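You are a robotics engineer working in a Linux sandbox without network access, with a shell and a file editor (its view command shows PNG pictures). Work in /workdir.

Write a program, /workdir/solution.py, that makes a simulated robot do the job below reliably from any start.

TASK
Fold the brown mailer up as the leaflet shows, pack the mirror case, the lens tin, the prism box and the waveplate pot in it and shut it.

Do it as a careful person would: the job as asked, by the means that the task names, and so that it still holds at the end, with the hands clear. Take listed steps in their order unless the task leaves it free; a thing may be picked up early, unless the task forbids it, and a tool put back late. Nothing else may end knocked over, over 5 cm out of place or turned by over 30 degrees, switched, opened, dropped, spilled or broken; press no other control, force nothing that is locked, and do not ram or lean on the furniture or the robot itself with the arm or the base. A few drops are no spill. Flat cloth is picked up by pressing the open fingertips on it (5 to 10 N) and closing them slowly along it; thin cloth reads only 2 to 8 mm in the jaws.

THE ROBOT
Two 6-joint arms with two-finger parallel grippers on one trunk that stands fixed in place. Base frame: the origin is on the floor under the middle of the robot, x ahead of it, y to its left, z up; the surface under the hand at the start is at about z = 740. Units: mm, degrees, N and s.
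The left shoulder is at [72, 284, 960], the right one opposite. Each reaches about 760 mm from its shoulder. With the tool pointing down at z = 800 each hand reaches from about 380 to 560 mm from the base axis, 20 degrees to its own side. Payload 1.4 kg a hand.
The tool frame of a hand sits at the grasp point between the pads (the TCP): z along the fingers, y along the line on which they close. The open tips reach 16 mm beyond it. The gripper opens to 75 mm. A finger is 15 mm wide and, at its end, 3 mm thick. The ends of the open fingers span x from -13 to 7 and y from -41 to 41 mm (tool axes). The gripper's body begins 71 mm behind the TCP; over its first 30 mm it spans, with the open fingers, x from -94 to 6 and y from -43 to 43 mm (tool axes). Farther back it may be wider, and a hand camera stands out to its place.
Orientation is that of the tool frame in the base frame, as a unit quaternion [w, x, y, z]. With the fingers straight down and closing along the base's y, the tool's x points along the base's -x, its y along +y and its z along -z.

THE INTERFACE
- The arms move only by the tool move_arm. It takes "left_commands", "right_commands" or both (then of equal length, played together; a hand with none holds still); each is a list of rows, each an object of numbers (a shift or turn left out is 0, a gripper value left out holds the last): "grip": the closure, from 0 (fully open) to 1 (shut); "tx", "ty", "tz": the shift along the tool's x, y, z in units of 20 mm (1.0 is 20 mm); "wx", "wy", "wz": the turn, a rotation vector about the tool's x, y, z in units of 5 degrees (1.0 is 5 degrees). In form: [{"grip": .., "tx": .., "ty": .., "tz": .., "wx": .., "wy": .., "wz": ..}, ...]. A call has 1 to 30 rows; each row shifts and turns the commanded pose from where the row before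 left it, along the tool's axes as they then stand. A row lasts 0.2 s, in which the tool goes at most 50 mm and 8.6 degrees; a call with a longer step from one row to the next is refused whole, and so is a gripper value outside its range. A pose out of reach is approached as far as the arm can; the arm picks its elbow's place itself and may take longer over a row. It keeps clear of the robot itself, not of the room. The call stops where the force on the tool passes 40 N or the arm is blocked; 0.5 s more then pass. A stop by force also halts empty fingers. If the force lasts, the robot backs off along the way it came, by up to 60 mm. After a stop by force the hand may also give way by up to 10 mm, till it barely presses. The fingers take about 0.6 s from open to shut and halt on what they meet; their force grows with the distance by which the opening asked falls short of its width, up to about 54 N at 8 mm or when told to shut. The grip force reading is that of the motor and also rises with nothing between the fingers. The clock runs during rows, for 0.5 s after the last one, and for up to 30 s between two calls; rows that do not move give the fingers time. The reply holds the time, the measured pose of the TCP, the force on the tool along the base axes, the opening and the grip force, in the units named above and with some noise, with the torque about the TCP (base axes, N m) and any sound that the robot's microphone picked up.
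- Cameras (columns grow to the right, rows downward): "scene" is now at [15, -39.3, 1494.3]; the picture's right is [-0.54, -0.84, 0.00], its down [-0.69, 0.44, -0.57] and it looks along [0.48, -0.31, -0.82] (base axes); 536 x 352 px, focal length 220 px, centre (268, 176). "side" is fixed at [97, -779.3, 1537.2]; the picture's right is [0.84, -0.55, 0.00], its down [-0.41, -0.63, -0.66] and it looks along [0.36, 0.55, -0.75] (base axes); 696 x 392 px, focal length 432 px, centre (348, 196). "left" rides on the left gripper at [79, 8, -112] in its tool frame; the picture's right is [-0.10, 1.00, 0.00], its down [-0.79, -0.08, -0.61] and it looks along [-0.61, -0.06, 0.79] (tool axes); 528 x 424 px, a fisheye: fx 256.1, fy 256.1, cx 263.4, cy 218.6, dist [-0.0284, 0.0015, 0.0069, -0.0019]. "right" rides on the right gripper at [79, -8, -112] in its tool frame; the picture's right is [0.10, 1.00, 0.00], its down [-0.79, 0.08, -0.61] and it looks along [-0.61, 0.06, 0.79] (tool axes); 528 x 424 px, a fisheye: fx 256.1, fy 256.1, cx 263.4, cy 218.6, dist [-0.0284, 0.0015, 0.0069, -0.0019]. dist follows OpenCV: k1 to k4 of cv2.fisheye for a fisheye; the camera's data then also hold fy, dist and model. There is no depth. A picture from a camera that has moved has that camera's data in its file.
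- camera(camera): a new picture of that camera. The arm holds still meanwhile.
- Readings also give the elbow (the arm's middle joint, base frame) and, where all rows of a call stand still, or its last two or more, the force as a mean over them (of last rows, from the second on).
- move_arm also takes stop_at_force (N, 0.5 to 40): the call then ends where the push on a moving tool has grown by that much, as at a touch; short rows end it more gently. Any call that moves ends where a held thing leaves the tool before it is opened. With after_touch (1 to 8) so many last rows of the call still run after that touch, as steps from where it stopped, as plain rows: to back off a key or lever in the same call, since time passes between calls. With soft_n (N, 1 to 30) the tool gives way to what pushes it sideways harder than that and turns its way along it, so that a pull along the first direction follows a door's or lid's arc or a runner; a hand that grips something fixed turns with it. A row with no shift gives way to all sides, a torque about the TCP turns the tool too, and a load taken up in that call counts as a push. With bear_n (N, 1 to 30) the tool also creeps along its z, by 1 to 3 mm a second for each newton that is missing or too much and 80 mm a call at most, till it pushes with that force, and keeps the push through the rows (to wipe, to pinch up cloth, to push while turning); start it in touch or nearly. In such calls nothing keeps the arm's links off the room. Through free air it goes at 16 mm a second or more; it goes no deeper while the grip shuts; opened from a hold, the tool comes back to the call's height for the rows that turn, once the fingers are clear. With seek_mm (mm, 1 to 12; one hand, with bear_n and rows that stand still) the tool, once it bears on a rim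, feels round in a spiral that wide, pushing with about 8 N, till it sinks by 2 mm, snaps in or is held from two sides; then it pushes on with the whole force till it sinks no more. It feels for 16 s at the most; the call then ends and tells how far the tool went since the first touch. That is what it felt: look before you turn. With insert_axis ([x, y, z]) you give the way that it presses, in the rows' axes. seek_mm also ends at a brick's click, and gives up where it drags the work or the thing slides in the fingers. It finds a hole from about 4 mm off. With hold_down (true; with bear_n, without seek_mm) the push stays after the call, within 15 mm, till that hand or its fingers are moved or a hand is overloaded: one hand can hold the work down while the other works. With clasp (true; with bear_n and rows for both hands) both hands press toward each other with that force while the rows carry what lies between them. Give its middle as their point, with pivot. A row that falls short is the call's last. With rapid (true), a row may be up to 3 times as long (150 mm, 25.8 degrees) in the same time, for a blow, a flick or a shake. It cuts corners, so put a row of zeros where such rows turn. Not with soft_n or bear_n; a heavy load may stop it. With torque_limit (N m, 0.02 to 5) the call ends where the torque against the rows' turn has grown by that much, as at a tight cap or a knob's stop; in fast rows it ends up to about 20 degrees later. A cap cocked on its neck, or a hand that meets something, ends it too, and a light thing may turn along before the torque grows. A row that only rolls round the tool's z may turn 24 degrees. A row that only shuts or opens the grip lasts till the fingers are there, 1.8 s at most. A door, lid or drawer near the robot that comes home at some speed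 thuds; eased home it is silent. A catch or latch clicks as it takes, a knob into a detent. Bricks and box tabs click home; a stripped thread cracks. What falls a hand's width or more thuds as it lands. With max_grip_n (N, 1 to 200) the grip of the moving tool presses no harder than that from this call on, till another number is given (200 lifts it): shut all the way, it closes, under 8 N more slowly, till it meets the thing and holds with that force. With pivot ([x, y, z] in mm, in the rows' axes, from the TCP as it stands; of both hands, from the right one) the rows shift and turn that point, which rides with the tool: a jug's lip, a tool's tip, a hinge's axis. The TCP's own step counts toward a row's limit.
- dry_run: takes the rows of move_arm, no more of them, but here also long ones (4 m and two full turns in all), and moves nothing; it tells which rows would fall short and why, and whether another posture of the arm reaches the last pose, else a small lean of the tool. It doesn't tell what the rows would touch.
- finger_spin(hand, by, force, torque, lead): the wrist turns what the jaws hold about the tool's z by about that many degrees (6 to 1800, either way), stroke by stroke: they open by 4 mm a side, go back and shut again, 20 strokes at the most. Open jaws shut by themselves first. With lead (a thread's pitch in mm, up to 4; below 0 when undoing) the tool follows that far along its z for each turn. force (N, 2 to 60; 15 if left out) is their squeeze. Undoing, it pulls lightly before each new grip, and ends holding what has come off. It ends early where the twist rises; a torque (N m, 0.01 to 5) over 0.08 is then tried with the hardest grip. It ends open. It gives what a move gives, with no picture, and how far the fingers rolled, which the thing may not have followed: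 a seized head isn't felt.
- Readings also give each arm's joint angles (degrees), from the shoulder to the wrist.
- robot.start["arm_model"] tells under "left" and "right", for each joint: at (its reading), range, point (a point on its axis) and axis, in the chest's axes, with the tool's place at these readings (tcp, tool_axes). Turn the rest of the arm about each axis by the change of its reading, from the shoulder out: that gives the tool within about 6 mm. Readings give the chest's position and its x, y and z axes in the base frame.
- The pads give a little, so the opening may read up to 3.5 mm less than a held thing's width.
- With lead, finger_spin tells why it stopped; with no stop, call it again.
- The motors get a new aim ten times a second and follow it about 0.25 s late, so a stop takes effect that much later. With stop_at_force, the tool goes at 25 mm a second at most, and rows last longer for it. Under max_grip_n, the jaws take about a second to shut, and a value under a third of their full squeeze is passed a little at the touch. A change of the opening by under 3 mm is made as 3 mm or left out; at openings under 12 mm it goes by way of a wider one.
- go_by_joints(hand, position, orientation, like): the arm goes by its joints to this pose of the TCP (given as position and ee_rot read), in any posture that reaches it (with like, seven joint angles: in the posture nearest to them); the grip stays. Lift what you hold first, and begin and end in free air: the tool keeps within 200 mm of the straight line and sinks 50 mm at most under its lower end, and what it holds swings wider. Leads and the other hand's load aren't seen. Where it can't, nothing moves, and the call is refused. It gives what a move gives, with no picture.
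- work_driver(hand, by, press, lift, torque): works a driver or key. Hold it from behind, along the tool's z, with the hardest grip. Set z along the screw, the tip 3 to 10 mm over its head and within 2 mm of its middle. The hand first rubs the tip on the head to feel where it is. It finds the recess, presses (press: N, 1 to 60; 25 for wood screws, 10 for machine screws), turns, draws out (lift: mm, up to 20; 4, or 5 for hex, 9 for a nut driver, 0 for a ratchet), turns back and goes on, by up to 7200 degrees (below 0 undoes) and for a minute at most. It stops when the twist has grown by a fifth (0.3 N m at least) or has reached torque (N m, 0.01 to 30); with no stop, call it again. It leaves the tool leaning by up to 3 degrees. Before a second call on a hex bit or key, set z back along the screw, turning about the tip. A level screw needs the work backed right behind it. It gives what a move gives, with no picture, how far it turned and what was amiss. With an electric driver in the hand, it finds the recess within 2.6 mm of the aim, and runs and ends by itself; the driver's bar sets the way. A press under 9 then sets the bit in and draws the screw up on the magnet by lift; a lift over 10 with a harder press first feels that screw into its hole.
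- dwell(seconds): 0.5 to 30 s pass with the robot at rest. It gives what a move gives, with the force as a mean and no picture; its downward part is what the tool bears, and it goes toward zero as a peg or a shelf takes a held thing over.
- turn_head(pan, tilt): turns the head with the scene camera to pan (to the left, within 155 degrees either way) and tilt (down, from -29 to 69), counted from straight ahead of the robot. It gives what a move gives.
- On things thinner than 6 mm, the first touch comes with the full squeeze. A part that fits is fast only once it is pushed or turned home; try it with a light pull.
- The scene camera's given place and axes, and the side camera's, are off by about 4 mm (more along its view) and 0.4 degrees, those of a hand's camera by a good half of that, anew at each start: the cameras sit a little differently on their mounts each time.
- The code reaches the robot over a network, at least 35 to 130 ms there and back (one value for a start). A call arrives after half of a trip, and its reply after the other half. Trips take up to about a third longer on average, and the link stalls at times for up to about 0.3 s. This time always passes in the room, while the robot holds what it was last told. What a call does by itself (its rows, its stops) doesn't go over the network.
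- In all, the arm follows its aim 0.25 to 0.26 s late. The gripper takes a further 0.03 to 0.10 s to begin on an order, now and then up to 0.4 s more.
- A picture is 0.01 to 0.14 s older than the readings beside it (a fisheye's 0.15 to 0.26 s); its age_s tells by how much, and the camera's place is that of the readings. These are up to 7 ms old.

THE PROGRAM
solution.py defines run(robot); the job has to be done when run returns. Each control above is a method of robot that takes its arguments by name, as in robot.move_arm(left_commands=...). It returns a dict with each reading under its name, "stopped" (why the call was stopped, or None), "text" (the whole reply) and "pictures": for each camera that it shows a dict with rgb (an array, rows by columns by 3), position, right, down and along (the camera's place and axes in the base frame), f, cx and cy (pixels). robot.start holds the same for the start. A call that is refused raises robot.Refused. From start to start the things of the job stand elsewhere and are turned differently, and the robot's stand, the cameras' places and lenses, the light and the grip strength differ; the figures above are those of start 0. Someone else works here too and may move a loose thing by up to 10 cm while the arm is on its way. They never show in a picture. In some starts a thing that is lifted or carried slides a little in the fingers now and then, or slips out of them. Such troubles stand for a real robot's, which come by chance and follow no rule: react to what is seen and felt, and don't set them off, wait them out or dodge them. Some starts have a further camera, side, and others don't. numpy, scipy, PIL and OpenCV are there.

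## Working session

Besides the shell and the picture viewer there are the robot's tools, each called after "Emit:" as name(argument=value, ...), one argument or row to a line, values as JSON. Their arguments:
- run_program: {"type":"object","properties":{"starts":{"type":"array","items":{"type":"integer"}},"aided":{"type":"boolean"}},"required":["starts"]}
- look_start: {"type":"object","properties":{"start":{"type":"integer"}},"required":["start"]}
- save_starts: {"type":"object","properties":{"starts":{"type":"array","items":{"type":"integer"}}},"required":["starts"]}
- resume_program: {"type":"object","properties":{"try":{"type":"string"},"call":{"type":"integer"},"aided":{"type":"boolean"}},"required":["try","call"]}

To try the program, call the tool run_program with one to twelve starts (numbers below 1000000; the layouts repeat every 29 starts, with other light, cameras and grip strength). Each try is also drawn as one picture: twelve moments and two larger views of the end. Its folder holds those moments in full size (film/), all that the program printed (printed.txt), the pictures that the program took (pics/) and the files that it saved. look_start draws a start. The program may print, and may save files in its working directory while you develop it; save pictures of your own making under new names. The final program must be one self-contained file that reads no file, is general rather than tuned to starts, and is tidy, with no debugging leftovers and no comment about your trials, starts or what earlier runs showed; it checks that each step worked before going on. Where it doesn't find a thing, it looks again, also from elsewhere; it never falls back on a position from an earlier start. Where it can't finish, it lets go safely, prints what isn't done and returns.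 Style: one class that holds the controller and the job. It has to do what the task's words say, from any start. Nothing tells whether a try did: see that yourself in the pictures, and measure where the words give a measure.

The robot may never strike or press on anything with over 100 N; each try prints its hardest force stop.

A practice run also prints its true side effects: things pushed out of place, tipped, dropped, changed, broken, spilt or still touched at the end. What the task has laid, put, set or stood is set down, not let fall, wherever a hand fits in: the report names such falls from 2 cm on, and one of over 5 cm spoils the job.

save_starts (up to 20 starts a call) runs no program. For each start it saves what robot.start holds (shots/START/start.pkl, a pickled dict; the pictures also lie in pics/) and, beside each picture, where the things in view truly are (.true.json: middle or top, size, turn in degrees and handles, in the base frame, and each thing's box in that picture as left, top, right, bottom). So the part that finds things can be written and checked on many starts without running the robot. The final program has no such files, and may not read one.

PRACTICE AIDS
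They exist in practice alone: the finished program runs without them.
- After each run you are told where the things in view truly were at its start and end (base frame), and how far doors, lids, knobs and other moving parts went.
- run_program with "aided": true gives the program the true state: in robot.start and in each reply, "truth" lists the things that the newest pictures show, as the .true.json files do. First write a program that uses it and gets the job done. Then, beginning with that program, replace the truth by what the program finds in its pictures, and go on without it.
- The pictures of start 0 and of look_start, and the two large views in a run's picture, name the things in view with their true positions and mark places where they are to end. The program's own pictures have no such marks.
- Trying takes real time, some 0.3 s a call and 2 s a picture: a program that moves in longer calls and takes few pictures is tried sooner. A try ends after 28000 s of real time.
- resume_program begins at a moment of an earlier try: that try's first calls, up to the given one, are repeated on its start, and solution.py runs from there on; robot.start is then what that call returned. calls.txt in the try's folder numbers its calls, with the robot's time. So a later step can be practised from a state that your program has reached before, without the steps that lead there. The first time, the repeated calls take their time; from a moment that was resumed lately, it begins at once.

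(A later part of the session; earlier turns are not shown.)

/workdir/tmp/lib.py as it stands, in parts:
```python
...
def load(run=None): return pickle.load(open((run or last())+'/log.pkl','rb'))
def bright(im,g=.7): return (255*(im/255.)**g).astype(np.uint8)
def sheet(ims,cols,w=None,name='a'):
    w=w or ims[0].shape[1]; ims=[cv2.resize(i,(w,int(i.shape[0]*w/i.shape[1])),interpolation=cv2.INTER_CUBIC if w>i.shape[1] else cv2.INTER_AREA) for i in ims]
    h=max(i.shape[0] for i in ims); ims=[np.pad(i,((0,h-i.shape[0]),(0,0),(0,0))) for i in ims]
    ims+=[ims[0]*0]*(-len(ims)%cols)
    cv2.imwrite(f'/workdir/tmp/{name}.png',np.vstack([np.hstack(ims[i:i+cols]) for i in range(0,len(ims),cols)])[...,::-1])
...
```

Emit:
run_program(
  starts=[2,3,8,1,5,12],
  aided=true,
)

```text
start 2: the program ran to its end; ended at 465 s after 227 calls; force stops 0; side effects: wj mailer front is still touched; picture: runs/061_start2/film.png
truly, at the start (base frame, mm): brown mailer middle [284.0, -136.0, 741.0], turned -103.0 degrees; mirror case middle [463.0, 261.0, 749.0], turned 135.0 degrees; brown mailer inside top [288.0, -137.0, 743.0], turned -103.0 degrees; lens tin middle [436.0, 147.0, 749.0], turned -37.0 degrees; prism box middle [272.0, -500.0, 749.0], turned 2.0 degrees; waveplate pot middle [523.0, -392.0, 749.0], turned -74.0 degrees; brown mailer right back ear middle [347.0, -290.0, 741.0], turned to 0.0 degrees (shut 90.0, open 0.0); brown mailer right outer wall middle [252.0, -272.0, 741.0], turned to 0.0 degrees (shut 90.0, open 0.0); brown mailer right wall top middle [244.0, -306.0, 741.0], turned to 0.0 degrees (shut 90.0, open 0.0); brown mailer back wall middle [380.0, -159.0, 741.0], turned to -0.0 degrees (shut 90.0, open 0.0);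 brown mailer right inner wall middle [236.0, -340.0, 741.0], turned to 0.0 degrees (shut 90.0, open 0.0); brown mailer right lid wing middle [447.0, -299.0, 741.0], turned to 0.0 degrees (shut 90.0, open 0.0); brown mailer right front ear middle [159.0, -245.0, 741.0], turned to -0.0 degrees (shut 90.0, open 0.0); brown mailer lid middle [473.0, -181.0, 741.0], turned to 0.0 degrees (shut 90.0, open 0.0); brown mailer front wall middle [189.0, -113.0, 741.0], turned to 0.0 degrees (shut 90.0, open 0.0); brown mailer left back ear middle [409.0, -27.0, 741.0], turned to 0.0 degrees (shut 90.0, open 0.0)
truly, at the end (base frame, mm): brown mailer middle [383.0, 37.0, 742.0], turned -168.0 degrees; mirror case middle [472.0, 400.0, 749.0], turned -165.0 degrees; brown mailer inside top [384.0, 33.0, 743.0], turned -168.0 degrees; lens tin middle [530.0, 283.0, 749.0], turned -16.0 degrees; prism box middle [272.0, -500.0, 749.0], turned 2.0 degrees; waveplate pot middle [523.0, -392.0, 749.0], turned -74.0 degrees; brown mailer right front ear middle [236.0, 80.0, 772.0], turned to -10.1 degrees (shut 90.0, open 0.0); brown mailer front wall middle [369.0, 103.0, 773.0], turned to 88.4 degrees (shut 90.0, open 0.0); brown mailer right outer wall middle [246.0, 8.0, 742.0], turned to 0.1 degrees (shut 90.0, open 0.0); brown mailer right wall top middle [212.0, 1.0, 742.0], turned to -0.0 degrees (shut 90.0, open 0.0); brown mailer back wall middle [397.0, -31.0, 773.0], turned to 84.5 degrees (shut 90.0, open 0.0); brown mailer right back ear middle [267.0, -64.0, 771.0], turned to -11.8 degrees (shut 90.0, open 0.0); brown mailer right inner wall middle [178.0, -6.0, 742.0], turned to -0.1 degrees (shut 90.0, open 0.0); brown mailer right lid wing middle [281.0, -64.0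, 871.0], turned to 0.2 degrees (shut 90.0, open 0.0); brown mailer lid middle [399.0, -39.0, 869.0], turned to 0.6 degrees (shut 90.0, open 0.0); brown mailer left front ear middle [499.0, 136.0, 772.0], turned to -10.1 degrees (shut 90.0, open 0.0)
truly, parts that move: brown mailer right back ear turns from 90 (shut) to 0 (open) degrees: 0 at the start, -26.2 to 0.1 on the way, -11.8 at the end; brown mailer right outer wall turns from 90 (shut) to 0 (open) degrees: 0 at the start, 0 to 0.9 on the way, 0.1 at the end; brown mailer right wall top turns from 90 (shut) to 0 (open) degrees: 0 at the start, -1 to 0 on the way, -0 at the end; brown mailer back wall turns from 90 (shut) to 0 (open) degrees: -0 at the start, -0.1 to 147 on the way, 84.5 at the end; brown mailer right inner wall turns from 90 (shut) to 0 (open) degrees: 0 at the start, -1.1 to 0 on the way, -0.1 at the end; brown mailer right lid wing turns from 90 (shut) to 0 (open) degrees: 0 at the start, 0 to 0.2 on the way, 0.2 at the end; brown mailer right front ear turns from 90 (shut) to 0 (open) degrees: -0 at the start, -23.4 to 0.1 on the way, -10.1 at the end; brown mailer lid turns from 90 (shut) to 0 (open) degrees: 0 at the start, -6.4 to 0.6 on the way, 0.6 at the end
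ABORT #225 RuntimeError('the mailer is not to be seen as it should be') go:1685 turn_mailer:1537 take_hold:1504 insist:1495 <genexpr>:1495 pinch:735 locate:1141

start 3: the program ran to its end; ended at 401 s after 192 calls; force stops 1, the hardest at 45 N; side effects: none; picture: runs/061_start3/film.png
truly, at the start (base frame, mm): brown mailer middle [418.0, -189.0, 741.0], turned -72.0 degrees; mirror case middle [323.0, 125.0, 749.0], turned 155.0 degrees; brown mailer inside top [421.0, -188.0, 743.0], turned -72.0 degrees; lens tin middle [499.0, 149.0, 749.0], turned 101.0 degrees; prism box middle [352.0, -511.0, 749.0], turned -78.0 degrees; waveplate pot middle [661.0, -354.0, 749.0], turned 134.0 degrees; brown mailer left inner wall middle [354.0, 10.0, 741.0], turned to 0.0 degrees (shut 90.0, open 0.0); brown mailer left wall top middle [365.0, -22.0, 741.0], turned to 0.0 degrees (shut 90.0, open 0.0); brown mailer left front ear middle [284.0, -90.0, 741.0], turned to -0.0 degrees (shut 90.0, open 0.0); brown mailer left outer wall middle [375.0, -56.0, 741.0], turned to 0.0 degrees (shut 90.0, open 0.0); brown mailer front wall middle [324.0, -219.0, 741.0], turned to 0.0 degrees (shut 90.0, open 0.0); brown mailer right front ear middle [366.0, -347.0, 741.0], turned to -0.0 degrees (shut 90.0, open 0.0); brown mailer left back ear middle [469.0, -31.0, 741.0], turned to 0.0 degrees (shut 90.0, open 0.0); brown mailer right outer wall middle [460.0, -322.0, 741.0], turned to 0.0 degrees (shut 90.0, open 0.0); brown mailer right wall top middle [471.0, -356.0, 741.0], turned to 0.0 degrees (shut 90.0, open 0.0); brown mailer right inner wall middle [481.0, -388.0, 741.0], turned to 0.0 degrees (shut 90.0, open 0.0)
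truly, at the end (base frame, mm): brown mailer middle [344.0, -137.0, 742.0], turned -13.0 degrees; mirror case middle [404.0, 402.0, 749.0], turned -153.0 degrees; brown mailer inside top [345.0, -133.0, 743.0], turned -13.0 degrees; lens tin middle [498.0, 401.0, 749.0], turned 133.0 degrees; prism box middle [352.0, -511.0, 749.0], turned -78.0 degrees; waveplate pot middle [661.0, -354.0, 749.0], turned 134.0 degrees; brown mailer tuck flap middle [411.0, 141.0, 766.0], turned to 0.1 degrees (shut 90.0, open 0.0); brown mailer front wall middle [322.0, -229.0, 755.0], turned to 26.4 degrees (shut 90.0, open 0.0); brown mailer left front ear middle [191.0, -197.0, 755.0], turned to 0.1 degrees (shut 90.0, open 0.0); brown mailer right lid wing middle [507.0, 25.0, 757.0], turned to 0.1 degrees (shut 90.0, open 0.0); brown mailer lid middle [389.0, 51.0, 756.0], turned to -1.1 degrees (shut 90.0, open 0.0); brown mailer right front ear middle [454.0, -259.0, 755.0], turned to 0.0 degrees (shut 90.0, open 0.0); brown mailer left outer wall middle [208.0, -104.0, 741.0], turned to -0.0 degrees (shut 90.0, open 0.0); brown mailer left wall top middle [174.0, -96.0, 741.0], turned to -0.1 degrees (shut 90.0, open 0.0); brown mailer left lid wing middle [272.0, 81.0, 757.0], turned to 0.1 degrees (shut 90.0, open 0.0); brown mailer left inner wall middle [141.0, -88.0, 741.0], turned to -0.0 degrees (shut 90.0, open 0.0)
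truly, parts that move: brown mailer left inner wall turns from 90 (shut) to 0 (open) degrees: 0 at the start, 0 to 0 on the way, -0 at the end; brown mailer left wall top turns from 90 (shut) to 0 (open) degrees: 0 at the start, -0.1 to 0 on the way, -0.1 at the end; brown mailer left front ear turns from 90 (shut) to 0 (open) degrees: -0 at the start, -0 to 0.1 on the way, 0.1 at the end; brown mailer left outer wall turns from 90 (shut) to 0 (open) degrees: 0 at the start, 0 to 0.7 on the way, -0 at the end; brown mailer front wall turns from 90 (shut) to 0 (open) degrees: 0 at the start, 0 to 60.4 on the way, 26.4 at the end; brown mailer right front ear turns from 90 (shut) to 0 (open) degrees: -0 at the start, -0 to -0 on the way, 0 at the end; brown mailer left back ear turns from 90 (shut) to 0 (open) degrees: 0 at the start, 0 to 0.1 on the way, 0.1 at the end; brown mailer right outer wall turns from 90 (shut) to 0 (open) degrees: 0 at the start, 0 to 0.7 on the way, 0.1 at the end
ABORT #190 RuntimeError('the back wall does not stand') go:1685 stand_back_wall:1531 insist:1496

start 8: the program ran to its end; ended at 607 s after 288 calls; force stops 0; side effects: none; picture: runs/061_start8/film.png
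truly, at the start (base frame, mm): brown mailer middle [291.0, -105.0, 741.0], turned -57.0 degrees; mirror case middle [245.0, 230.0, 749.0], turned -118.0 degrees; brown mailer inside top [294.0, -103.0, 743.0], turned -57.0 degrees; lens tin middle [394.0, 190.0, 749.0], turned 110.0 degrees; prism box middle [192.0, -333.0, 749.0], turned -9.0 degrees; waveplate pot middle [306.0, -447.0, 749.0], turned 104.0 degrees; brown mailer left back ear middle [299.0, 61.0, 741.0], turned to 0.0 degrees (shut 90.0, open 0.0); brown mailer right front ear middle [282.0, -271.0, 741.0], turned to -0.0 degrees (shut 90.0, open 0.0); brown mailer left outer wall middle [215.0, 13.0, 741.0], turned to 0.0 degrees (shut 90.0, open 0.0); brown mailer right outer wall middle [366.0, -223.0, 741.0], turned to 0.0 degrees (shut 90.0, open 0.0); brown mailer left wall top middle [196.0, 42.0, 741.0], turned to 0.0 degrees (shut 90.0, open 0.0); brown mailer right wall top middle [385.0, -252.0, 741.0], turned to 0.0 degrees (shut 90.0, open 0.0); brown mailer left inner wall middle [177.0, 71.0, 741.0], turned to 0.0 degrees (shut 90.0, open 0.0); brown mailer right inner wall middle [404.0, -281.0, 741.0], turned to 0.0 degrees (shut 90.0, open 0.0); brown mailer left lid wing middle [390.0, 103.0, 741.0], turned to 0.0 degrees (shut 90.0, open 0.0); brown mailer back wall middle [373.0, -52.0, 741.0], turned to -0.0 degrees (shut 90.0, open 0.0)
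truly, at the end (base frame, mm): brown mailer middle [291.0, -105.0, 741.0], turned -57.0 degrees; mirror case middle [374.0, 441.0, 749.0], turned -155.0 degrees; brown mailer inside top [294.0, -103.0, 743.0], turned -57.0 degrees; lens tin middle [485.0, 424.0, 749.0], turned 145.0 degrees; prism box middle [192.0, -333.0, 749.0], turned -9.0 degrees; waveplate pot middle [306.0, -447.0, 749.0], turned 104.0 degrees; brown mailer right front ear middle [282.0, -271.0, 741.0], turned to -0.0 degrees (shut 90.0, open 0.0); brown mailer right inner wall middle [404.0, -281.0, 741.0], turned to 0.0 degrees (shut 90.0, open 0.0); brown mailer right wall top middle [385.0, -252.0, 741.0], turned to 0.0 degrees (shut 90.0, open 0.0); brown mailer right outer wall middle [366.0, -223.0, 741.0], turned to 0.0 degrees (shut 90.0, open 0.0); brown mailer front wall middle [208.0, -158.0, 741.0], turned to 0.0 degrees (shut 90.0, open 0.0); brown mailer right back ear middle [445.0, -166.0, 741.0], turned to 0.0 degrees (shut 90.0, open 0.0)
truly, parts that move: brown mailer left back ear turns from 90 (shut) to 0 (open) degrees: 0 at the start, 0 to 0 on the way, 0 at the end; brown mailer right front ear turns from 90 (shut) to 0 (open) degrees: -0 at the start, -0 to -0 on the way, -0 at the end; brown mailer left outer wall turns from 90 (shut) to 0 (open) degrees: 0 at the start, 0 to 0 on the way, 0 at the end; brown mailer right outer wall turns from 90 (shut) to 0 (open) degrees: 0 at the start, 0 to 0 on the way, 0 at the end; brown mailer left wall top turns from 90 (shut) to 0 (open) degrees: 0 at the start, 0 to 0 on the way, 0 at the end; brown mailer right wall top turns from 90 (shut) to 0 (open) degrees: 0 at the start, 0 to 0 on the way, 0 at the end; brown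 mailer left inner wall turns from 90 (shut) to 0 (open) degrees: 0 at the start, 0 to 0 on the way, 0 at the end; brown mailer right inner wall turns from 90 (shut) to 0 (open) degrees: 0 at the start, 0 to 0 on the way, 0 at the end
ABORT #286 RuntimeError('the prism box is still in the way') go:1685 clear_table:1482 make_room:1376

start 1: the program ran to its end; ended at 454 s after 211 calls; force stops 2, the hardest at 40 N; side effects: none; picture: runs/061_start1/film.png
truly, at the start (base frame, mm): brown mailer middle [347.0, 71.0, 741.0], turned -144.0 degrees; mirror case middle [359.0, 414.0, 749.0], turned -21.0 degrees; brown mailer inside top [349.0, 68.0, 743.0], turned -144.0 degrees; lens tin middle [439.0, 345.0, 749.0], turned -77.0 degrees; prism box middle [283.0, -267.0, 749.0], turned 44.0 degrees; waveplate pot middle [377.0, -278.0, 749.0], turned -108.0 degrees; brown mailer right back ear middle [294.0, -86.0, 741.0], turned to 0.0 degrees (shut 90.0, open 0.0); brown mailer right lid wing middle [363.0, -159.0, 741.0], turned to 0.0 degrees (shut 90.0, open 0.0); brown mailer back wall middle [404.0, -9.0, 741.0], turned to -0.0 degrees (shut 90.0, open 0.0); brown mailer right outer wall middle [233.0, -11.0, 741.0], turned to 0.0 degrees (shut 90.0, open 0.0); brown mailer lid middle [460.0, -87.0, 741.0], turned to 0.0 degrees (shut 90.0, open 0.0); brown mailer right wall top middle [205.0, -31.0, 741.0], turned to 0.0 degrees (shut 90.0, open 0.0); brown mailer right inner wall middle [177.0, -51.0, 741.0], turned to 0.0 degrees (shut 90.0, open 0.0); brown mailer left front ear middle [400.0, 228.0, 741.0], turned to -0.0 degrees (shut 90.0, open 0.0); brown mailer tuck flap middle [514.0, -162.0, 741.0], turned to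 -0.0 degrees (shut 90.0, open 0.0); brown mailer front wall middle [290.0, 150.0, 741.0], turned to 0.0 degrees (shut 90.0, open 0.0)
truly, at the end (base frame, mm): brown mailer middle [246.0, 330.0, 750.0], turned -147.0 degrees; mirror case middle [310.0, 500.0, 749.0], turned -28.0 degrees; brown mailer inside top [248.0, 326.0, 751.0], turned -147.0 degrees; lens tin middle [408.0, 520.0, 749.0], turned -78.0 degrees; prism box middle [349.0, -488.0, 749.0], turned -36.0 degrees; waveplate pot middle [406.0, -421.0, 749.0], turned -133.0 degrees; brown mailer back wall middle [293.0, 256.0, 765.0], turned to 54.2 degrees (shut 90.0, open 0.0); brown mailer tuck flap middle [362.0, 150.0, 905.0], turned to 0.6 degrees (shut 90.0, open 0.0); brown mailer right back ear middle [180.0, 184.0, 763.0], turned to -0.6 degrees (shut 90.0, open 0.0); brown mailer lid middle [329.0, 202.0, 836.0], turned to 1.2 degrees (shut 90.0, open 0.0); brown mailer right outer wall middle [128.0, 254.0, 750.0], turned to -0.1 degrees (shut 90.0, open 0.0); brown mailer right lid wing middle [228.0, 135.0, 837.0], turned to -1.4 degrees (shut 90.0, open 0.0); brown mailer front wall middle [196.0, 407.0, 776.0], turned to 26.0 degrees (shut 90.0, open 0.0); brown mailer right wall top middle [99.0, 235.0, 750.0], turned to -0.1 degrees (shut 90.0, open 0.0); brown mailer left back ear middle [406.0, 330.0, 764.0], turned to 0.1 degrees (shut 90.0, open 0.0); brown mailer right front ear middle [83.0, 333.0, 776.0], turned to 0.1 degrees (shut 90.0, open 0.0)
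truly, parts that move: brown mailer right back ear turns from 90 (shut) to 0 (open) degrees: 0 at the start, -0.6 to 0.1 on the way, -0.6 at the end; brown mailer right lid wing turns from 90 (shut) to 0 (open) degrees: 0 at the start, -1.5 to 0.2 on the way, -1.4 at the end; brown mailer back wall turns from 90 (shut) to 0 (open) degrees: -0 at the start, -0 to 114.4 on the way, 54.2 at the end; brown mailer right outer wall turns from 90 (shut) to 0 (open) degrees: 0 at the start, -0.1 to 0.9 on the way, -0.1 at the end; brown mailer lid turns from 90 (shut) to 0 (open) degrees: 0 at the start, -0.2 to 3 on the way, 1.2 at the end; brown mailer right wall top turns from 90 (shut) to 0 (open) degrees: 0 at the start, -1.2 to 0 on the way, -0.1 at the end; brown mailer right inner wall turns from 90 (shut) to 0 (open) degrees: 0 at the start, -1.2 to 0 on the way, -0.2 at the end; brown mailer left front ear turns from 90 (shut) to 0 (open) degrees: -0 at the start, -0 to 1.9 on the way, 1.9 at the end
ABORT #209 RuntimeError('the back wall does not stand') go:1685 stand_back_wall:1531 insist:1496

start 5: the program ran to its end; ended at 380 s after 192 calls; force stops 0; side effects: none; picture: runs/061_start5/film.png
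truly, at the start (base frame, mm): brown mailer middle [532.0, -169.0, 741.0], turned 129.0 degrees; mirror case middle [449.0, 212.0, 749.0], turned -101.0 degrees; brown mailer inside top [529.0, -171.0, 743.0], turned 129.0 degrees; lens tin middle [414.0, 131.0, 749.0], turned 52.0 degrees; prism box middle [355.0, -576.0, 749.0], turned 11.0 degrees; waveplate pot middle [317.0, -497.0, 749.0], turned -130.0 degrees; brown mailer lid middle [381.0, -290.0, 741.0], turned to 0.0 degrees (shut 90.0, open 0.0); brown mailer tuck flap middle [308.0, -349.0, 741.0], turned to -0.0 degrees (shut 90.0, open 0.0); brown mailer right lid wing middle [304.0, -197.0, 741.0], turned to 0.0 degrees (shut 90.0, open 0.0); brown mailer back wall middle [456.0, -230.0, 741.0], turned to -0.0 degrees (shut 90.0, open 0.0); brown mailer right inner wall middle [402.0, -6.0, 741.0], turned to 0.0 degrees (shut 90.0, open 0.0); brown mailer left lid wing middle [455.0, -386.0, 741.0], turned to 0.0 degrees (shut 90.0, open 0.0); brown mailer right wall top middle [423.0, -32.0, 741.0], turned to 0.0 degrees (shut 90.0, open 0.0); brown mailer right back ear middle [373.0, -124.0, 741.0], turned to 0.0 degrees (shut 90.0, open 0.0); brown mailer right outer wall middle [445.0, -60.0, 741.0], turned to 0.0 degrees (shut 90.0, open 0.0); brown mailer left back ear middle [541.0, -335.0, 741.0], turned to 0.0 degrees (shut 90.0, open 0.0)
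truly, at the end (base frame, mm): brown mailer middle [409.0, 42.0, 741.0], turned -171.0 degrees; mirror case middle [454.0, 400.0, 749.0], turned -75.0 degrees; brown mailer inside top [409.0, 38.0, 743.0], turned -171.0 degrees; lens tin middle [542.0, 271.0, 749.0], turned 76.0 degrees; prism box middle [355.0, -576.0, 749.0], turned 11.0 degrees; waveplate pot middle [317.0, -497.0, 749.0], turned -130.0 degrees; brown mailer lid middle [421.0, -32.0, 869.0], turned to 0.3 degrees (shut 90.0, open 0.0); brown mailer back wall middle [420.0, -26.0, 773.0], turned to 86.0 degrees (shut 90.0, open 0.0); brown mailer right lid wing middle [302.0, -52.0, 871.0], turned to 0.2 degrees (shut 90.0, open 0.0); brown mailer tuck flap middle [422.0, -39.0, 962.0], turned to -1.0 degrees (shut 90.0, open 0.0); brown mailer left lid wing middle [540.0, -13.0, 871.0], turned to 0.2 degrees (shut 90.0, open 0.0); brown mailer right back ear middle [288.0, -53.0, 771.0], turned to -10.4 degrees (shut 90.0, open 0.0); brown mailer left back ear middle [553.0, -9.0, 771.0], turned to -10.4 degrees (shut 90.0, open 0.0); brown mailer front wall middle [393.0, 135.0, 756.0], turned to 27.6 degrees (shut 90.0, open 0.0); brown mailer right front ear middle [260.0, 112.0, 756.0], turned to 0.0 degrees (shut 90.0, open 0.0); brown mailer right outer wall middle [271.0, 19.0, 742.0], turned to 0.0 degrees (shut 90.0, open 0.0)
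truly, parts that move: brown mailer lid turns from 90 (shut) to 0 (open) degrees: 0 at the start, -5.5 to 0.5 on the way, 0.3 at the end; brown mailer tuck flap turns from 90 (shut) to 0 (open) degrees: -0 at the start, -1 to 0.1 on the way, -1 at the end; brown mailer right lid wing turns from 90 (shut) to 0 (open) degrees: 0 at the start, 0 to 0.2 on the way, 0.2 at the end; brown mailer back wall turns from 90 (shut) to 0 (open) degrees: -0 at the start, -0.1 to 146.2 on the way, 86 at the end; brown mailer right inner wall turns from 90 (shut) to 0 (open) degrees: 0 at the start, 0 to 0.3 on the way, 0.2 at the end; brown mailer left lid wing turns from 90 (shut) to 0 (open) degrees: 0 at the start, 0 to 0.2 on the way, 0.2 at the end; brown mailer right wall top turns from 90 (shut) to 0 (open) degrees: 0 at the start, -0.2 to 0.2 on the way, -0.2 at the end; brown mailer right back ear turns from 90 (shut) to 0 (open) degrees: 0 at the start, -24 to 0.1 on the way, -10.4 at the end
ABORT #190 RuntimeError('the mailer is not to be seen as it should be') go:1685 stand_back_wall:1531 insist:1495 <genexpr>:1495 back_wall_stands:1515 locate:1141

start 12: the program ran to its end; ended at 610 s after 275 calls; force stops 0; side effects: wj mailer front is still touched; picture: runs/061_start12/film.png
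truly, at the start (base frame, mm): brown mailer middle [439.0, 67.0, 741.0], turned -72.0 degrees; mirror case middle [642.0, 506.0, 749.0], turned 175.0 degrees; brown mailer inside top [443.0, 68.0, 743.0], turned -72.0 degrees; lens tin middle [539.0, 325.0, 749.0], turned 98.0 degrees; prism box middle [532.0, -349.0, 749.0], turned 117.0 degrees; waveplate pot middle [330.0, -178.0, 749.0], turned -56.0 degrees; brown mailer right front ear middle [390.0, -92.0, 741.0], turned to -0.0 degrees (shut 90.0, open 0.0); brown mailer front wall middle [346.0, 36.0, 741.0], turned to 0.0 degrees (shut 90.0, open 0.0); brown mailer right outer wall middle [483.0, -66.0, 741.0], turned to 0.0 degrees (shut 90.0, open 0.0); brown mailer right wall top middle [494.0, -99.0, 741.0], turned to 0.0 degrees (shut 90.0, open 0.0); brown mailer left front ear middle [305.0, 165.0, 741.0], turned to -0.0 degrees (shut 90.0, open 0.0); brown mailer left inner wall middle [374.0, 265.0, 741.0], turned to 0.0 degrees (shut 90.0, open 0.0); brown mailer right inner wall middle [505.0, -132.0, 741.0], turned to 0.0 degrees (shut 90.0, open 0.0); brown mailer left wall top middle [384.0, 233.0, 741.0], turned to 0.0 degrees (shut 90.0, open 0.0); brown mailer left outer wall middle [395.0, 200.0, 741.0], turned to 0.0 degrees (shut 90.0, open 0.0); brown mailer right back ear middle [573.0, -31.0, 741.0], turned to 0.0 degrees (shut 90.0, open 0.0)
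truly, at the end (base frame, mm): brown mailer middle [396.0, -17.0, 742.0], turned -94.0 degrees; mirror case middle [463.0, 496.0, 749.0], turned -154.0 degrees; brown mailer inside top [400.0, -17.0, 743.0], turned -94.0 degrees; lens tin middle [480.0, 407.0, 749.0], turned 109.0 degrees; prism box middle [532.0, -349.0, 749.0], turned 117.0 degrees; waveplate pot middle [446.0, -403.0, 749.0], turned -94.0 degrees; brown mailer left front ear middle [365.0, 89.0, 773.0], turned to 91.4 degrees (shut 90.0, open 0.0); brown mailer front wall middle [329.0, -13.0, 773.0], turned to 87.9 degrees (shut 90.0, open 0.0); brown mailer left outer wall middle [405.0, 116.0, 761.0], turned to 37.6 degrees (shut 90.0, open 0.0); brown mailer left wall top middle [407.0, 143.0, 782.0], turned to 1.1 degrees (shut 90.0, open 0.0); brown mailer left back ear middle [442.0, 86.0, 774.0], turned to 87.9 degrees (shut 90.0, open 0.0); brown mailer left inner wall middle [408.0, 170.0, 804.0], turned to 1.2 degrees (shut 90.0, open 0.0); brown mailer back wall middle [464.0, -22.0, 773.0], turned to 86.4 degrees (shut 90.0, open 0.0); brown mailer left lid wing middle [477.0, 98.0, 871.0], turned to 0.1 degrees (shut 90.0, open 0.0); brown mailer right wall top middle [389.0, -122.0, 805.0], turned to 75.2 degrees (shut 90.0, open 0.0); brown mailer lid middle [469.0, -22.0, 869.0], turned to 1.1 degrees (shut 90.0, open 0.0)
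truly, parts that move: brown mailer right front ear turns from 90 (shut) to 0 (open) degrees: -0 at the start, -18.2 to 152.2 on the way, 89.6 at the end; brown mailer front wall turns from 90 (shut) to 0 (open) degrees: 0 at the start, 0 to 142.9 on the way, 87.9 at the end; brown mailer right outer wall turns from 90 (shut) to 0 (open) degrees: 0 at the start, 0 to 90 on the way, 89.7 at the end; brown mailer right wall top turns from 90 (shut) to 0 (open) degrees: 0 at the start, 0 to 98 on the way, 75.2 at the end; brown mailer left front ear turns from 90 (shut) to 0 (open) degrees: -0 at the start, -18.2 to 153.8 on the way, 91.4 at the end; brown mailer left inner wall turns from 90 (shut) to 0 (open) degrees: 0 at the start, -1.5 to 5.6 on the way, 1.2 at the end; brown mailer right inner wall turns from 90 (shut) to 0 (open) degrees: 0 at the start, 0 to 109 on the way, 104.3 at the end; brown mailer left wall top turns from 90 (shut) to 0 (open) degrees: 0 at the start, -1.5 to 6.4 on the way, 1.1 at the end
ABORT #273 RuntimeError('a side wall does not click home') go:1685 roll_first:1574 insist:1496
```

```bash
cd /workdir; python3 tmp/sum.py 061 | cut -c1-200
```

```text
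== 061_start1 t=451 calls 211 steps 93,140,167
  FW=26 BW=54 LID=1 TK=1 LO=-1 LT=-0 LI=0 RO=-0 RT=-0 RI=-0 LW=0 RW=-1 | pris[359, 742, 9] wave[275, 717, 9] mirr[-146, -108, 9] lens[-239, -71, 9]
    anchor test 0 [448.3, 198.3, 877.9] [445.3, -197.8, 874.3]
    anchor test 1 [447.5, 198.4, 877.4] [445.7, -200.1, 879.0]
    anchor test 2 [444.8, 198.8, 875.4] [446.5, -200.0, 871.8]
    anchor test 3 [445.4, 199.4, 875.1] [443.9, -199.3, 878.0]
    >> 173 stopped in row 10 (right hand): the force on the tool passed its limit at 40 N 
    >> 177 the right forearm leant on something, up to 6 N
    >> 184 left hand out of reach, row 4 (row 4: the arm would meet the robot's body; short by 9.0 mm and 0.0 degrees)
    >> 185 left hand out of reach, row 1 (row 1: the arm would meet the robot's body; short by 7.0 mm and 1.0 degrees)
    >> 190 left hand out of reach, row 1 (row 1: the arm would meet the robot's body; short by 20.0 mm and 2.0 degrees)
    BW max #192 d=9,-85,5 BW=76 | r [-11 28 4] e[-11 3 -25] F[-1 1 5] w0.0
    >> 197 left hand out of reach, row 8 (row 8: the arm would meet the robot's body; short by 4.0 mm and 0.0 degrees)
    >> 198 left hand out of reach, row 3 (row 3: the arm would meet the robot's body; short by 20.0 mm and 0.0 degrees)
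    >> 199 left hand out of reach, row 1 (row 1: the arm would meet the robot's body; short by 7.0 mm and 1.0 degrees)
    >> 204 left hand out of reach, row 1 (row 1: the arm would meet the robot's body; short by 18.0 mm and 1.0 degrees)
    >> 205 stopped in row 4 (right hand): the force on the tool passed its limit at 40 N 
    BW max #206 d=0,-85,4 tilt 5 | r [-14 27 5] e[1 -1 4] F[1 0 1] w0.0
    ABORT #209 RuntimeError('the back wall does not stand') go:1685 stand_back_wall:1531 insist:1496
== 061_start2 t=463 calls 227 steps 77,148,190,204,218
  FW=88 BW=84 LID=1 TK=-0 LO=0 LT=-0 LI=0 RO=0 RT=-0 RI=-0 LW=0 RW=0 | pris[220, 502, 9] wave[-48, 449, 9] mirr[-163, -337, 9] lens[-195, -210, 9]
    anchor test 0 [446.1, 196.9, 873.8] [447.5, -200.2, 876.6]
    anchor test 1 [445.8, 198.4, 877.9] [448.8, -197.1, 874.4]
    anchor test 2 [446.1, 198.6, 872.2] [448.4, -197.2, 877.2]
    anchor test 3 [445.6, 198.0, 877.2] [447.0, -198.1, 877.0]
    slipped #166 d=-0,-0,0 tilt 3 BW=3 | l [-24 -37 111] e[11 46 3] F[0 0 0] w30.1
    fit 0.81 w1427/7629/9265/1300/5636/9634 FW~25(29) BW~87(87) LID~2(0) #204 d=2,-1,-0
    fit 0.85 w846/864 BW~90(85) #208 d=1,-3,-0
    ! swing right gap -9 wanted -11 lifts (24, 0)
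    fit 0.83 w1483/1569 FW~85(86) BW~86(85) LID~1(1) #219 d=1,-2,0
    fit 0.73 w1182/1167 FW~85(88) BW~88(84) #224 d=2,-6,1
    fit 0.72 w1126/1139 FW~85(88) BW~88(84) #225 d=2,-6,1
    ABORT #225 RuntimeError('the mailer is not to be seen as it should be') go:1685 turn_mailer:1537 take_hold:1504 insist:1495 <genexpr>:1495 pinch:735 locate:1141
== 061_start3 t=399 calls 192 steps 77,124,151
  FW=26 BW=7 LID=-1 TK=0 LO=-0 LT=-0 LI=-0 RO=0 RT=-0 RI=0 LW=0 RW=0 | pris[92, -363, 9] wave[358, -140, 9] mirr[-63, 539, 9] lens[29, 559, 9]
    anchor test 0 [445.7, 199.2, 875.1] [446.9, -198.1, 877.3]
    anchor test 1 [447.8, 197.7, 874.9] [448.1, -197.5, 877.4]
    anchor test 2 [445.0, 199.7, 874.7] [446.9, -198.0, 875.3]
    anchor test 3 [444.8, 199.2, 874.1] [447.6, -197.6, 876.8]
    no view left
    >> 157 stopped in row 8 (left hand): the force on the tool passed its limit at 45 N 
    >> 158 left hand out of reach, row 1 (row 1: joint 3, 4 at its end (1 is at the shoulder); short by 8.0 mm and 2.0 degrees)
    >> 158 stopped in row 1 (left hand): the arm was blocked (hand on something outside)
    >> 160 left hand out of reach, row 1 (row 1: joint 3, 4 at its end (1 is at the shoulder); short by 11.0 mm and 2.0 degrees)
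    >> 160 stopped in row 2 (left hand): the arm was blocked
    >> 162 left hand out of reach, row 1 (row 1: joint 3, 4 at its end (1 is at the shoulder); short by 14.0 mm and 2.0 degrees)
    >> 163 left hand out of reach, row 1 (row 1: joint 3, 4 at its end (1 is at the shoulder); short by 29.0 mm and 5.0 degrees)
    ! swing left gap -9 wanted -26 lifts (0, 0)
    >> 165 left hand out of reach, row 1 (row 1: joint 3, 4 at its end (1 is at the shoulder); short by 14.0 mm and 5.0 degrees)
    >> 170 left hand out of reach, row 1 (row 1: joint 3, 4 at its end (1 is at the shoulder); short by 11.0 mm and 5.0 degrees)
    >> 171 left hand out of reach, row 1 (row 1: joint 3, 4 at its end (1 is at the shoulder); short by 17.0 mm and 5.0 degrees)
    >> 173 left hand out of reach, row 1 (row 1: joint 3, 4 at its end (1 is at the shoulder); short by 10.0 mm and 2.0 degrees)
    BW max #174 d=-23,-60,0 | l [66 364 12] e[6 3 6] F[-1 -2 1] w0.0
    >> 175 left hand out of reach, row 1 (row 1: joint 3, 4 at its end (1 is at the shoulder); short by 14.0 mm and 2.0 degrees)
    >> 176 left hand out of reach, row 1 (row 1: joint 3, 4 at its end (1 is at the shoulder); short by 28.0 mm and 5.0 degrees)
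    >> 178 left hand out of reach, row 1 (row 1: joint 3, 4 at its end (1 is at the shoulder); short by 12.0 mm and 3.0 degrees)
    >> 183 left hand out of reach, row 1 (row 1: joint 3, 4 at its end (1 is at the shoulder); short by 9.0 mm and 2.0 degrees)
    >> 184 left hand out of reach, row 1 (row 1: joint 3, 4 at its end (1 is at the shoulder); short by 14.0 mm and 3.0 degrees)
    >> 186 left hand out of reach, row 1 (row 1: joint 3, 4 at its end (1 is at the shoulder); short by 11.0 mm and 2.0 degrees)
    BW max #187 d=-17,-38,1 | l [89 412 8] e[4 1 2] F[-1 -2 -2] w0.0
== 061_start5 t=374 calls 192 steps 77,148,175
  FW=28 BW=86 LID=0 TK=-1 LO=0 LT=0 LI=0 RO=0 RT=-0 RI=0 LW=0 RW=0 | pris[150, 602, 9] wave[175, 518, 9] mirr[-100, -347, 9] lens[-167, -205, 9]
    anchor test 0 [446.7, 198.5, 879.6] [446.5, -199.9, 875.2]
    anchor test 1 [449.2, 199.0, 876.6] [446.9, -198.6, 877.2]
    anchor test 2 [448.4, 199.4, 877.1] [447.6, -200.1, 875.2]
    anchor test 3 [447.3, 198.3, 876.7] [448.4, -199.3, 878.8]
    fit 0.75 w2986/12920/10802/2923/12672/13192 FW~23(28) BW~87(86) LID~3(0) #189 d=1,-0,-1
    fit 0.75 w2888/12625/10682/2940/12243/12924 FW~25(28) BW~88(86) LID~2(0) #190 d=0,-0,-1
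    ABORT #190 RuntimeError('the mailer is not to be seen as it should be') go:1685 stand_back_wall:1531 insist:1495 <genexpr>:1495 back_wall_stands:1515 locate:1141
== 061_start8 t=607 calls 288 steps 
  FW=0 BW=-0 LID=-0 TK=-0 LO=0 LT=0 LI=0 RO=0 RT=0 RI=0 LW=0 RW=0 | pris[137, -207, 9] wave[295, -174, 9] mirr[-413, 367, 9] lens[-338, 451, 9]
    anchor test 0 [447.8, 199.1, 876.4] [448.2, -198.0, 878.4]
    anchor test 1 [446.6, 197.3, 877.5] [446.8, -197.9, 875.8]
    anchor test 2 [444.1, 197.9, 875.9] [446.8, -200.4, 876.3]
    anchor test 3 [449.7, 199.3, 876.8] [447.7, -199.9, 876.2]
    things {'wave': 0.84, 'mirr': 0.81, 'lens': 0.64, 'pris': 0.43} #120 d=-0,-0,-0
    things {'wave': 0.84, 'mirr': 0.81, 'lens': 0.63, 'pris': 0.44} #137 d=-0,-0,-0
    things {'wave': 0.84, 'mirr': 0.81, 'lens': 0.65, 'pris': 0.45} #154 d=-0,-0,-0
    things {'wave': 0.83, 'mirr': 0.81, 'lens': 0.65, 'pris': 0.44} #171 d=-0,-0,-0
    things {'wave': 0.84, 'mirr': 0.81, 'lens': 0.64, 'pris': 0.45} #188 d=-0,-0,-0
    things {'wave': 0.84, 'mirr': 0.81, 'lens': 0.65, 'pris': 0.44} #205 d=-0,-0,-0
    things {'wave': 0.84, 'mirr': 0.81, 'lens': 0.65, 'pris': 0.45} #222 d=-0,-0,-0
    things {'wave': 0.84, 'mirr': 0.81, 'lens': 0.64, 'pris': 0.45} #239 d=-0,-0,-0
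    things {'wave': 0.84, 'mirr': 0.81, 'lens': 0.65, 'pris': 0.5} #256 d=-0,-0,-0
    things {'wave': 0.84, 'mirr': 0.81, 'lens': 0.64, 'pris': 0.43} #273 d=-0,-0,-0
    ABORT #286 RuntimeError('the prism box is still in the way') go:1685 clear_table:1482 make_room:1376
== 061_start12 t=610 calls 275 steps 93,139,166,180,194,203,231,260
  FW=88 BW=86 LID=1 TK=-1 LO=38 LT=1 LI=1 RO=90 RT=75 RI=104 LW=0 RW=2 | pris[322, 159, 9] wave[382, 77, 9] mirr[-516, 31, 9] lens[-429, 54, 9]
    anchor test 0 [448.1, 201.1, 876.4] [448.4, -200.5, 876.4]
    anchor test 1 [447.5, 198.1, 876.5] [445.5, -199.9, 876.1]
    anchor test 2 [448.2, 199.0, 877.5] [447.8, -195.9, 878.5]
    anchor test 3 [445.2, 195.7, 878.8] [446.7, -198.5, 877.8]
    things {'wave': 0.8, 'pris': 0.77, 'mirr': 0.72, 'lens': 0.62} #44 d=0,0,0
    things {'wave': 0.86, 'pris': 0.77, 'mirr': 0.73, 'lens': 0.62} #61 d=0,0,0
    things {'wave': 0.86, 'pris': 0.78, 'mirr': 0.72, 'lens': 0.62} #77 d=0,0,0
    things {'wave': 0.86, 'pris': 0.77, 'mirr': 0.75, 'lens': 0.63} #93 d=0,0,0
    fit 0.89 BW~86(86) #184 d=5,5,-1
    >> 266 stopped in row 3 (right hand): the held thing left the tool
    ABORT #273 RuntimeError('a side wall does not click home') go:1685 roll_first:1574 insist:1496
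```

```bash
cd /workdir && ls runs/061_start3/film runs/061_start1/film; grep -n -B3 -A3 "157 stopped" runs/061_start3/notes.txt | cut -c1-200; sed -n '156,158p' runs/061_start3/calls.txt;  sed -n '172,174p' runs/061_start1/calls.txt; cat tmp/col.py | head -40
```

```text
runs/061_start1/film:
00_0s.png
01_38s.png
02_77s.png
03_86s.png
04_120s.png
05_154s.png
06_195s.png
07_255s.png
08_353s.png
09_400s.png
10_447s.png
11_454s.png

runs/061_start3/film:
00_0s.png
01_38s.png
02_59s.png
03_85s.png
04_120s.png
05_143s.png
06_185s.png
07_231s.png
08_288s.png
09_363s.png
10_398s.png
11_401s.png
33-hook #148 d=-2,3,0 FW=60 | r [24 -90 42] e[-1 -3 -7] F[0 -3 -5] w0.0
34-== state loosen call 151
35- fit 0.94 FW~34(27) BW~7(8) #156 d=-1,0,0 FW=27
36: >> 157 stopped in row 8 (left hand): the force on the tool passed its limit at 45 N (the readings are from after the stop); the commanded pose is now the measured one
37- >> 158 left hand out of reach, approached as far as the arm can: row 1 (row 1: joint 3, 4 at its end (1 is at the shoulder); short by 8.0 mm and 2.0 degrees)
38- >> 158 stopped in row 1 (left hand): the arm was blocked (hand on something outside); the commanded pose is now the measured one
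39-BW 130 #158 d=-1,1,0 BW=7 | l [58 372 -7] e[0 0 0] F[-12 -5 11] w0.0
156 294.6 s camera
157 297.7 s move_arm
158 298.4 s move_arm
172 316.7 s camera
173 319.7 s move_arm
174 326.3 s move_arm
exec(open('/workdir/tmp/lib.py').read())
from scipy.spatial import cKDTree
def _mirror(poly): return [(-x,y) for x,y in poly][::-1]
PAN={'B':(None,None,None,[(-108.2,-66.4),(108.2,-66.4),(108.2,66.4),(-108.2,66.4)]),
 'FW':('B',(0,-66.4),(-1,0),[(-104.8,-129),(104.8,-129),(104.8,-66.4),(-104.8,-66.4)]),
 'BW':('B',(0,66.4),(1,0),[(-104.8,66.4),(104.8,66.4),(104.8,129),(-104.8,129)]),
 'LID':('BW',(0,129),(1,0),[(-96.6,129),(96.6,129),(96.6,258.6),(-96.6,258.6)]),
 'TK':('LID',(0,258.6),(1,0),[(-92.3,258.6),(92.3,258.6),(91.8,302),(87,311),(77,315.6),(-77,315.6),(-87,311),(-91.8,302)])}
for n,par,x,poly in (('FE','FW',104.8,[(104.8,-127.2),(142,-124.8),(167,-111.3),(167,-73),(163,-69.5),(104.8,-69.5)]),
   ('BE','BW',104.8,[(104.8,69.5),(163,69.5),(167,73),(167,111.3),(142,124.8),(104.8,127.2)]),
   ('O','B',108.2,[(108.2,-68),(171.2,-68),(171.2,68),(108.2,68)]),('T','O',171.2,[(171.2,-63.6),(178,-63.6),(178,63.6),(171.2,63.6)]),
   ('I','T',178,[(178,-63.4),(238.8,-60.7),(238.8,60.7),(178,63.4)]),
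   ('W','LID',96.6,[(96.6,131),(117,139.3),(134.8,158.5),(150.7,186.7),(150.7,233.5),(96.6,252.5)])):
    for sd,sg in (('R',1),('L',-1)):
        PAN[sd+n]=(par if par in ('B','FW','BW','LID') else sd+par,(sg*x,0),(0,-sg),poly if sg>0 else _mirror(poly))
def pposes(ang):
    T={'B':np.eye(4)}
    if 'tilt' in ang: R=turn(-ang['tilt']); p=np.array([0,66.4,1.5]); T['B']=pose(p-R@p,R)
    for n,(par,p,a,poly) in PAN.items():
        if par:
            g=ang.get(n,0); R=turn(a[0]*g,a[1]*g); p=np.array([p[0],p[1],1.5]); T[n]=T[par]@pose(p-R@p,R)
    return T
def on(ang,n,x,y,z=1.5): return apply(pposes(ang)[n],(x,y,z))
def boxpts(x,y,z,st=5):
    g=np.stack(np.meshgrid(*[np.linspace(a,b,max(2,int((b-a)/st)+1)) for a,b in (x,y,z)],indexing='ij'),-1)
    m=np.ones(g.shape[:3],bool); m[1:-1,1:-1,1:-1]=False; return g[m]
def cyl(a,b,r,st=7):
    a,b=np.array(a,float),np.array(b,float); u=unit(b-a); v=unit(np.cross(u,(.3,.5,.8))); w=np.cross(u,v)
    t=np.linspace(0,1,int(np.linalg.norm(b-a)/st)+2); f=np.linspace(0,6.28,int(6.28*r/st)+3)
    return (a+t[:,None,None]*(b-a)+r*(np.cos(f)[:,None]*v+np.sin(f)[:,None]*w)).reshape(-1,3)
FS=np.array([(16,-5,7,2.5),(0,-18,7,6),(-20,-36,7,13),(-40,-55,7,22),(-58,-70,7,30),(-75,-70,7,30)])[::-1]
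def parts(h,w):
    F=[]
    for z in np.arange(16,-76,-2.):
        x0,x1,t=[np.interp(z,FS[:,0],FS[:,k]) for k in (1,2,3)]
        F.append(boxpts((x0,x1),(w/2,w/2+t),(z,z),4))
    F=np.vstack(F); F=np.r_[F,F*(1,-1,1)]; cy=-8*SIDE[h]
    return dict(tip=F[F[:,2]>6],fing=F[F[:,2]<=6],body=boxpts((-94,6),(-45,45),(-101,-71)),cyl=np.r_[cyl((-44,0,-101),(-44,0,-200),30),cyl((-44,0,-200),(-44,0,-255),38)],
                cam=np.r_[boxpts((70,100),(cy-14,cy+14),(-132,-103)),cyl((-14,cy,-120),(70,cy,-120),7)])
def pdist(P,poly):
```

```bash
cd /workdir && python3 - <<'E'
exec(open('tmp/lib.py').read())
for run,h,a in (('061_start3','left',155),('061_start1','right',171),('060_start10','left',180)):
  L=load('runs/'+run)
  for e in L:
    if a<=e['call']<=a+3: n=e['now']; print(run,e['call'],e['name'],n[h+'_position'],n[h+'_joint angles'],n[h+'_contact_force'],n[h+'_torque'])
  print(L[-1]['errors'][h].round(1), [e['mailer'][:2,3] for e in L if e['call']==a])
ims=[cv2.imread(f'runs/061_start3/film/{f}')[...,::-1] for f in ('09_363s.png','08_288s.png')]
print(ims[0].shape); sheet([bright(i) for i in ims],2,800)
E
```

```text
061_start3 155 move_arm [522.8, 302.8, 806.2] [-12.8, 70.1, 0.0, 43.2, 75.0, 44.7, -36.1] [-3.0, -1.8, -1.7] [0.16, -0.53, 0.01]
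061_start3 156 camera [522.8, 302.8, 806.2] [-12.8, 70.1, 0.0, 43.2, 75.0, 44.7, -36.1] [-3.0, -1.8, -1.7] [0.16, -0.53, 0.01]
061_start3 157 move_arm [543.0, 316.9, 745.3] [-20.7, 95.9, 0.0, 21.9, 75.6, 15.5, -29.1] [-29.5, -10.6, 20.7] [1.35, -0.26, -0.54]
061_start3 158 move_arm [532.9, 317.3, 734.7] [-21.6, 100.9, 0.0, 17.7, 79.9, 11.6, -30.4] [-12.4, -2.1, 10.6] [0.6, -0.16, -0.28]
[-2.4  0.4  0.2  6.8  1.7 -0.9  0.7 -0.1 -0.   0.8 -0.4 -2.4  1.1  0.1  0.   0. ] [array([391.7, -36.1])]
061_start1 171 move_arm [490.3, -308.4, 823.4] [-14.4, 67.6, 0.0, 46.7, 81.8, 45.5, -33.0] [-4.1, 1.7, 0.0] [-0.05, -0.25, -0.01]
061_start1 172 camera [490.3, -308.4, 823.4] [-14.4, 67.6, 0.0, 46.7, 81.8, 45.5, -33.0] [-4.1, 1.7, 0.0] [-0.05, -0.25, -0.01]
061_start1 173 move_arm [496.3, -292.3, 755.5] [-13.6, 80.7, 0.0, 38.9, 79.7, 40.6, -34.5] [-2.6, 0.2, 1.5] [0.02, -0.04, 0.04]
061_start1 174 move_arm [400.5, -16.6, 821.6] [24.0, 45.7, 0.0, 88.8, 32.7, 47.9, 16.4] [0.7, -4.5, 3.2] [-0.01, 0.02, 0.05]
[-0.9  0.5  0.3  3.9  1.9 -4.3 -0.2 -0.5 -0.   0.7 -2.4 -0.7 -1.   0.   0.1  0.1] [array([383.5,  33.3])]
060_start10 180 move_arm [462.2, 306.4, 835.1] [-15.7, 65.9, 0.0, 51.2, 86.7, 44.1, -32.5] [-2.5, -1.3, 0.2] [0.01, 0.03, 0.02]
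060_start10 181 camera [462.2, 306.4, 835.1] [-15.7, 65.9, 0.0, 51.2, 86.7, 44.1, -32.5] [-2.5, -1.3, 0.2] [0.01, 0.03, 0.02]
060_start10 182 move_arm [453.7, 272.0, 760.3] [-12.8, 75.4, 0.0, 54.2, 78.4, 38.8, -33.2] [2.6, 1.5, 0.0] [0.0, 0.03, 0.0]
060_start10 183 move_arm [411.3, 5.4, 815.9] [25.6, 48.5, 0.0, 83.4, 35.2, 52.4, 21.0] [-1.2, 2.6, 2.9] [-0.04, -0.02, 0.0]
[-0.6  0.6  0.   0.3  2.1 -1.3 -0.1 -0.6  0.   0.7  1.2 -0.9 -1.9  0.   0.2  0.1] [array([407.3, -35.1])]
(400, 640, 3)
```

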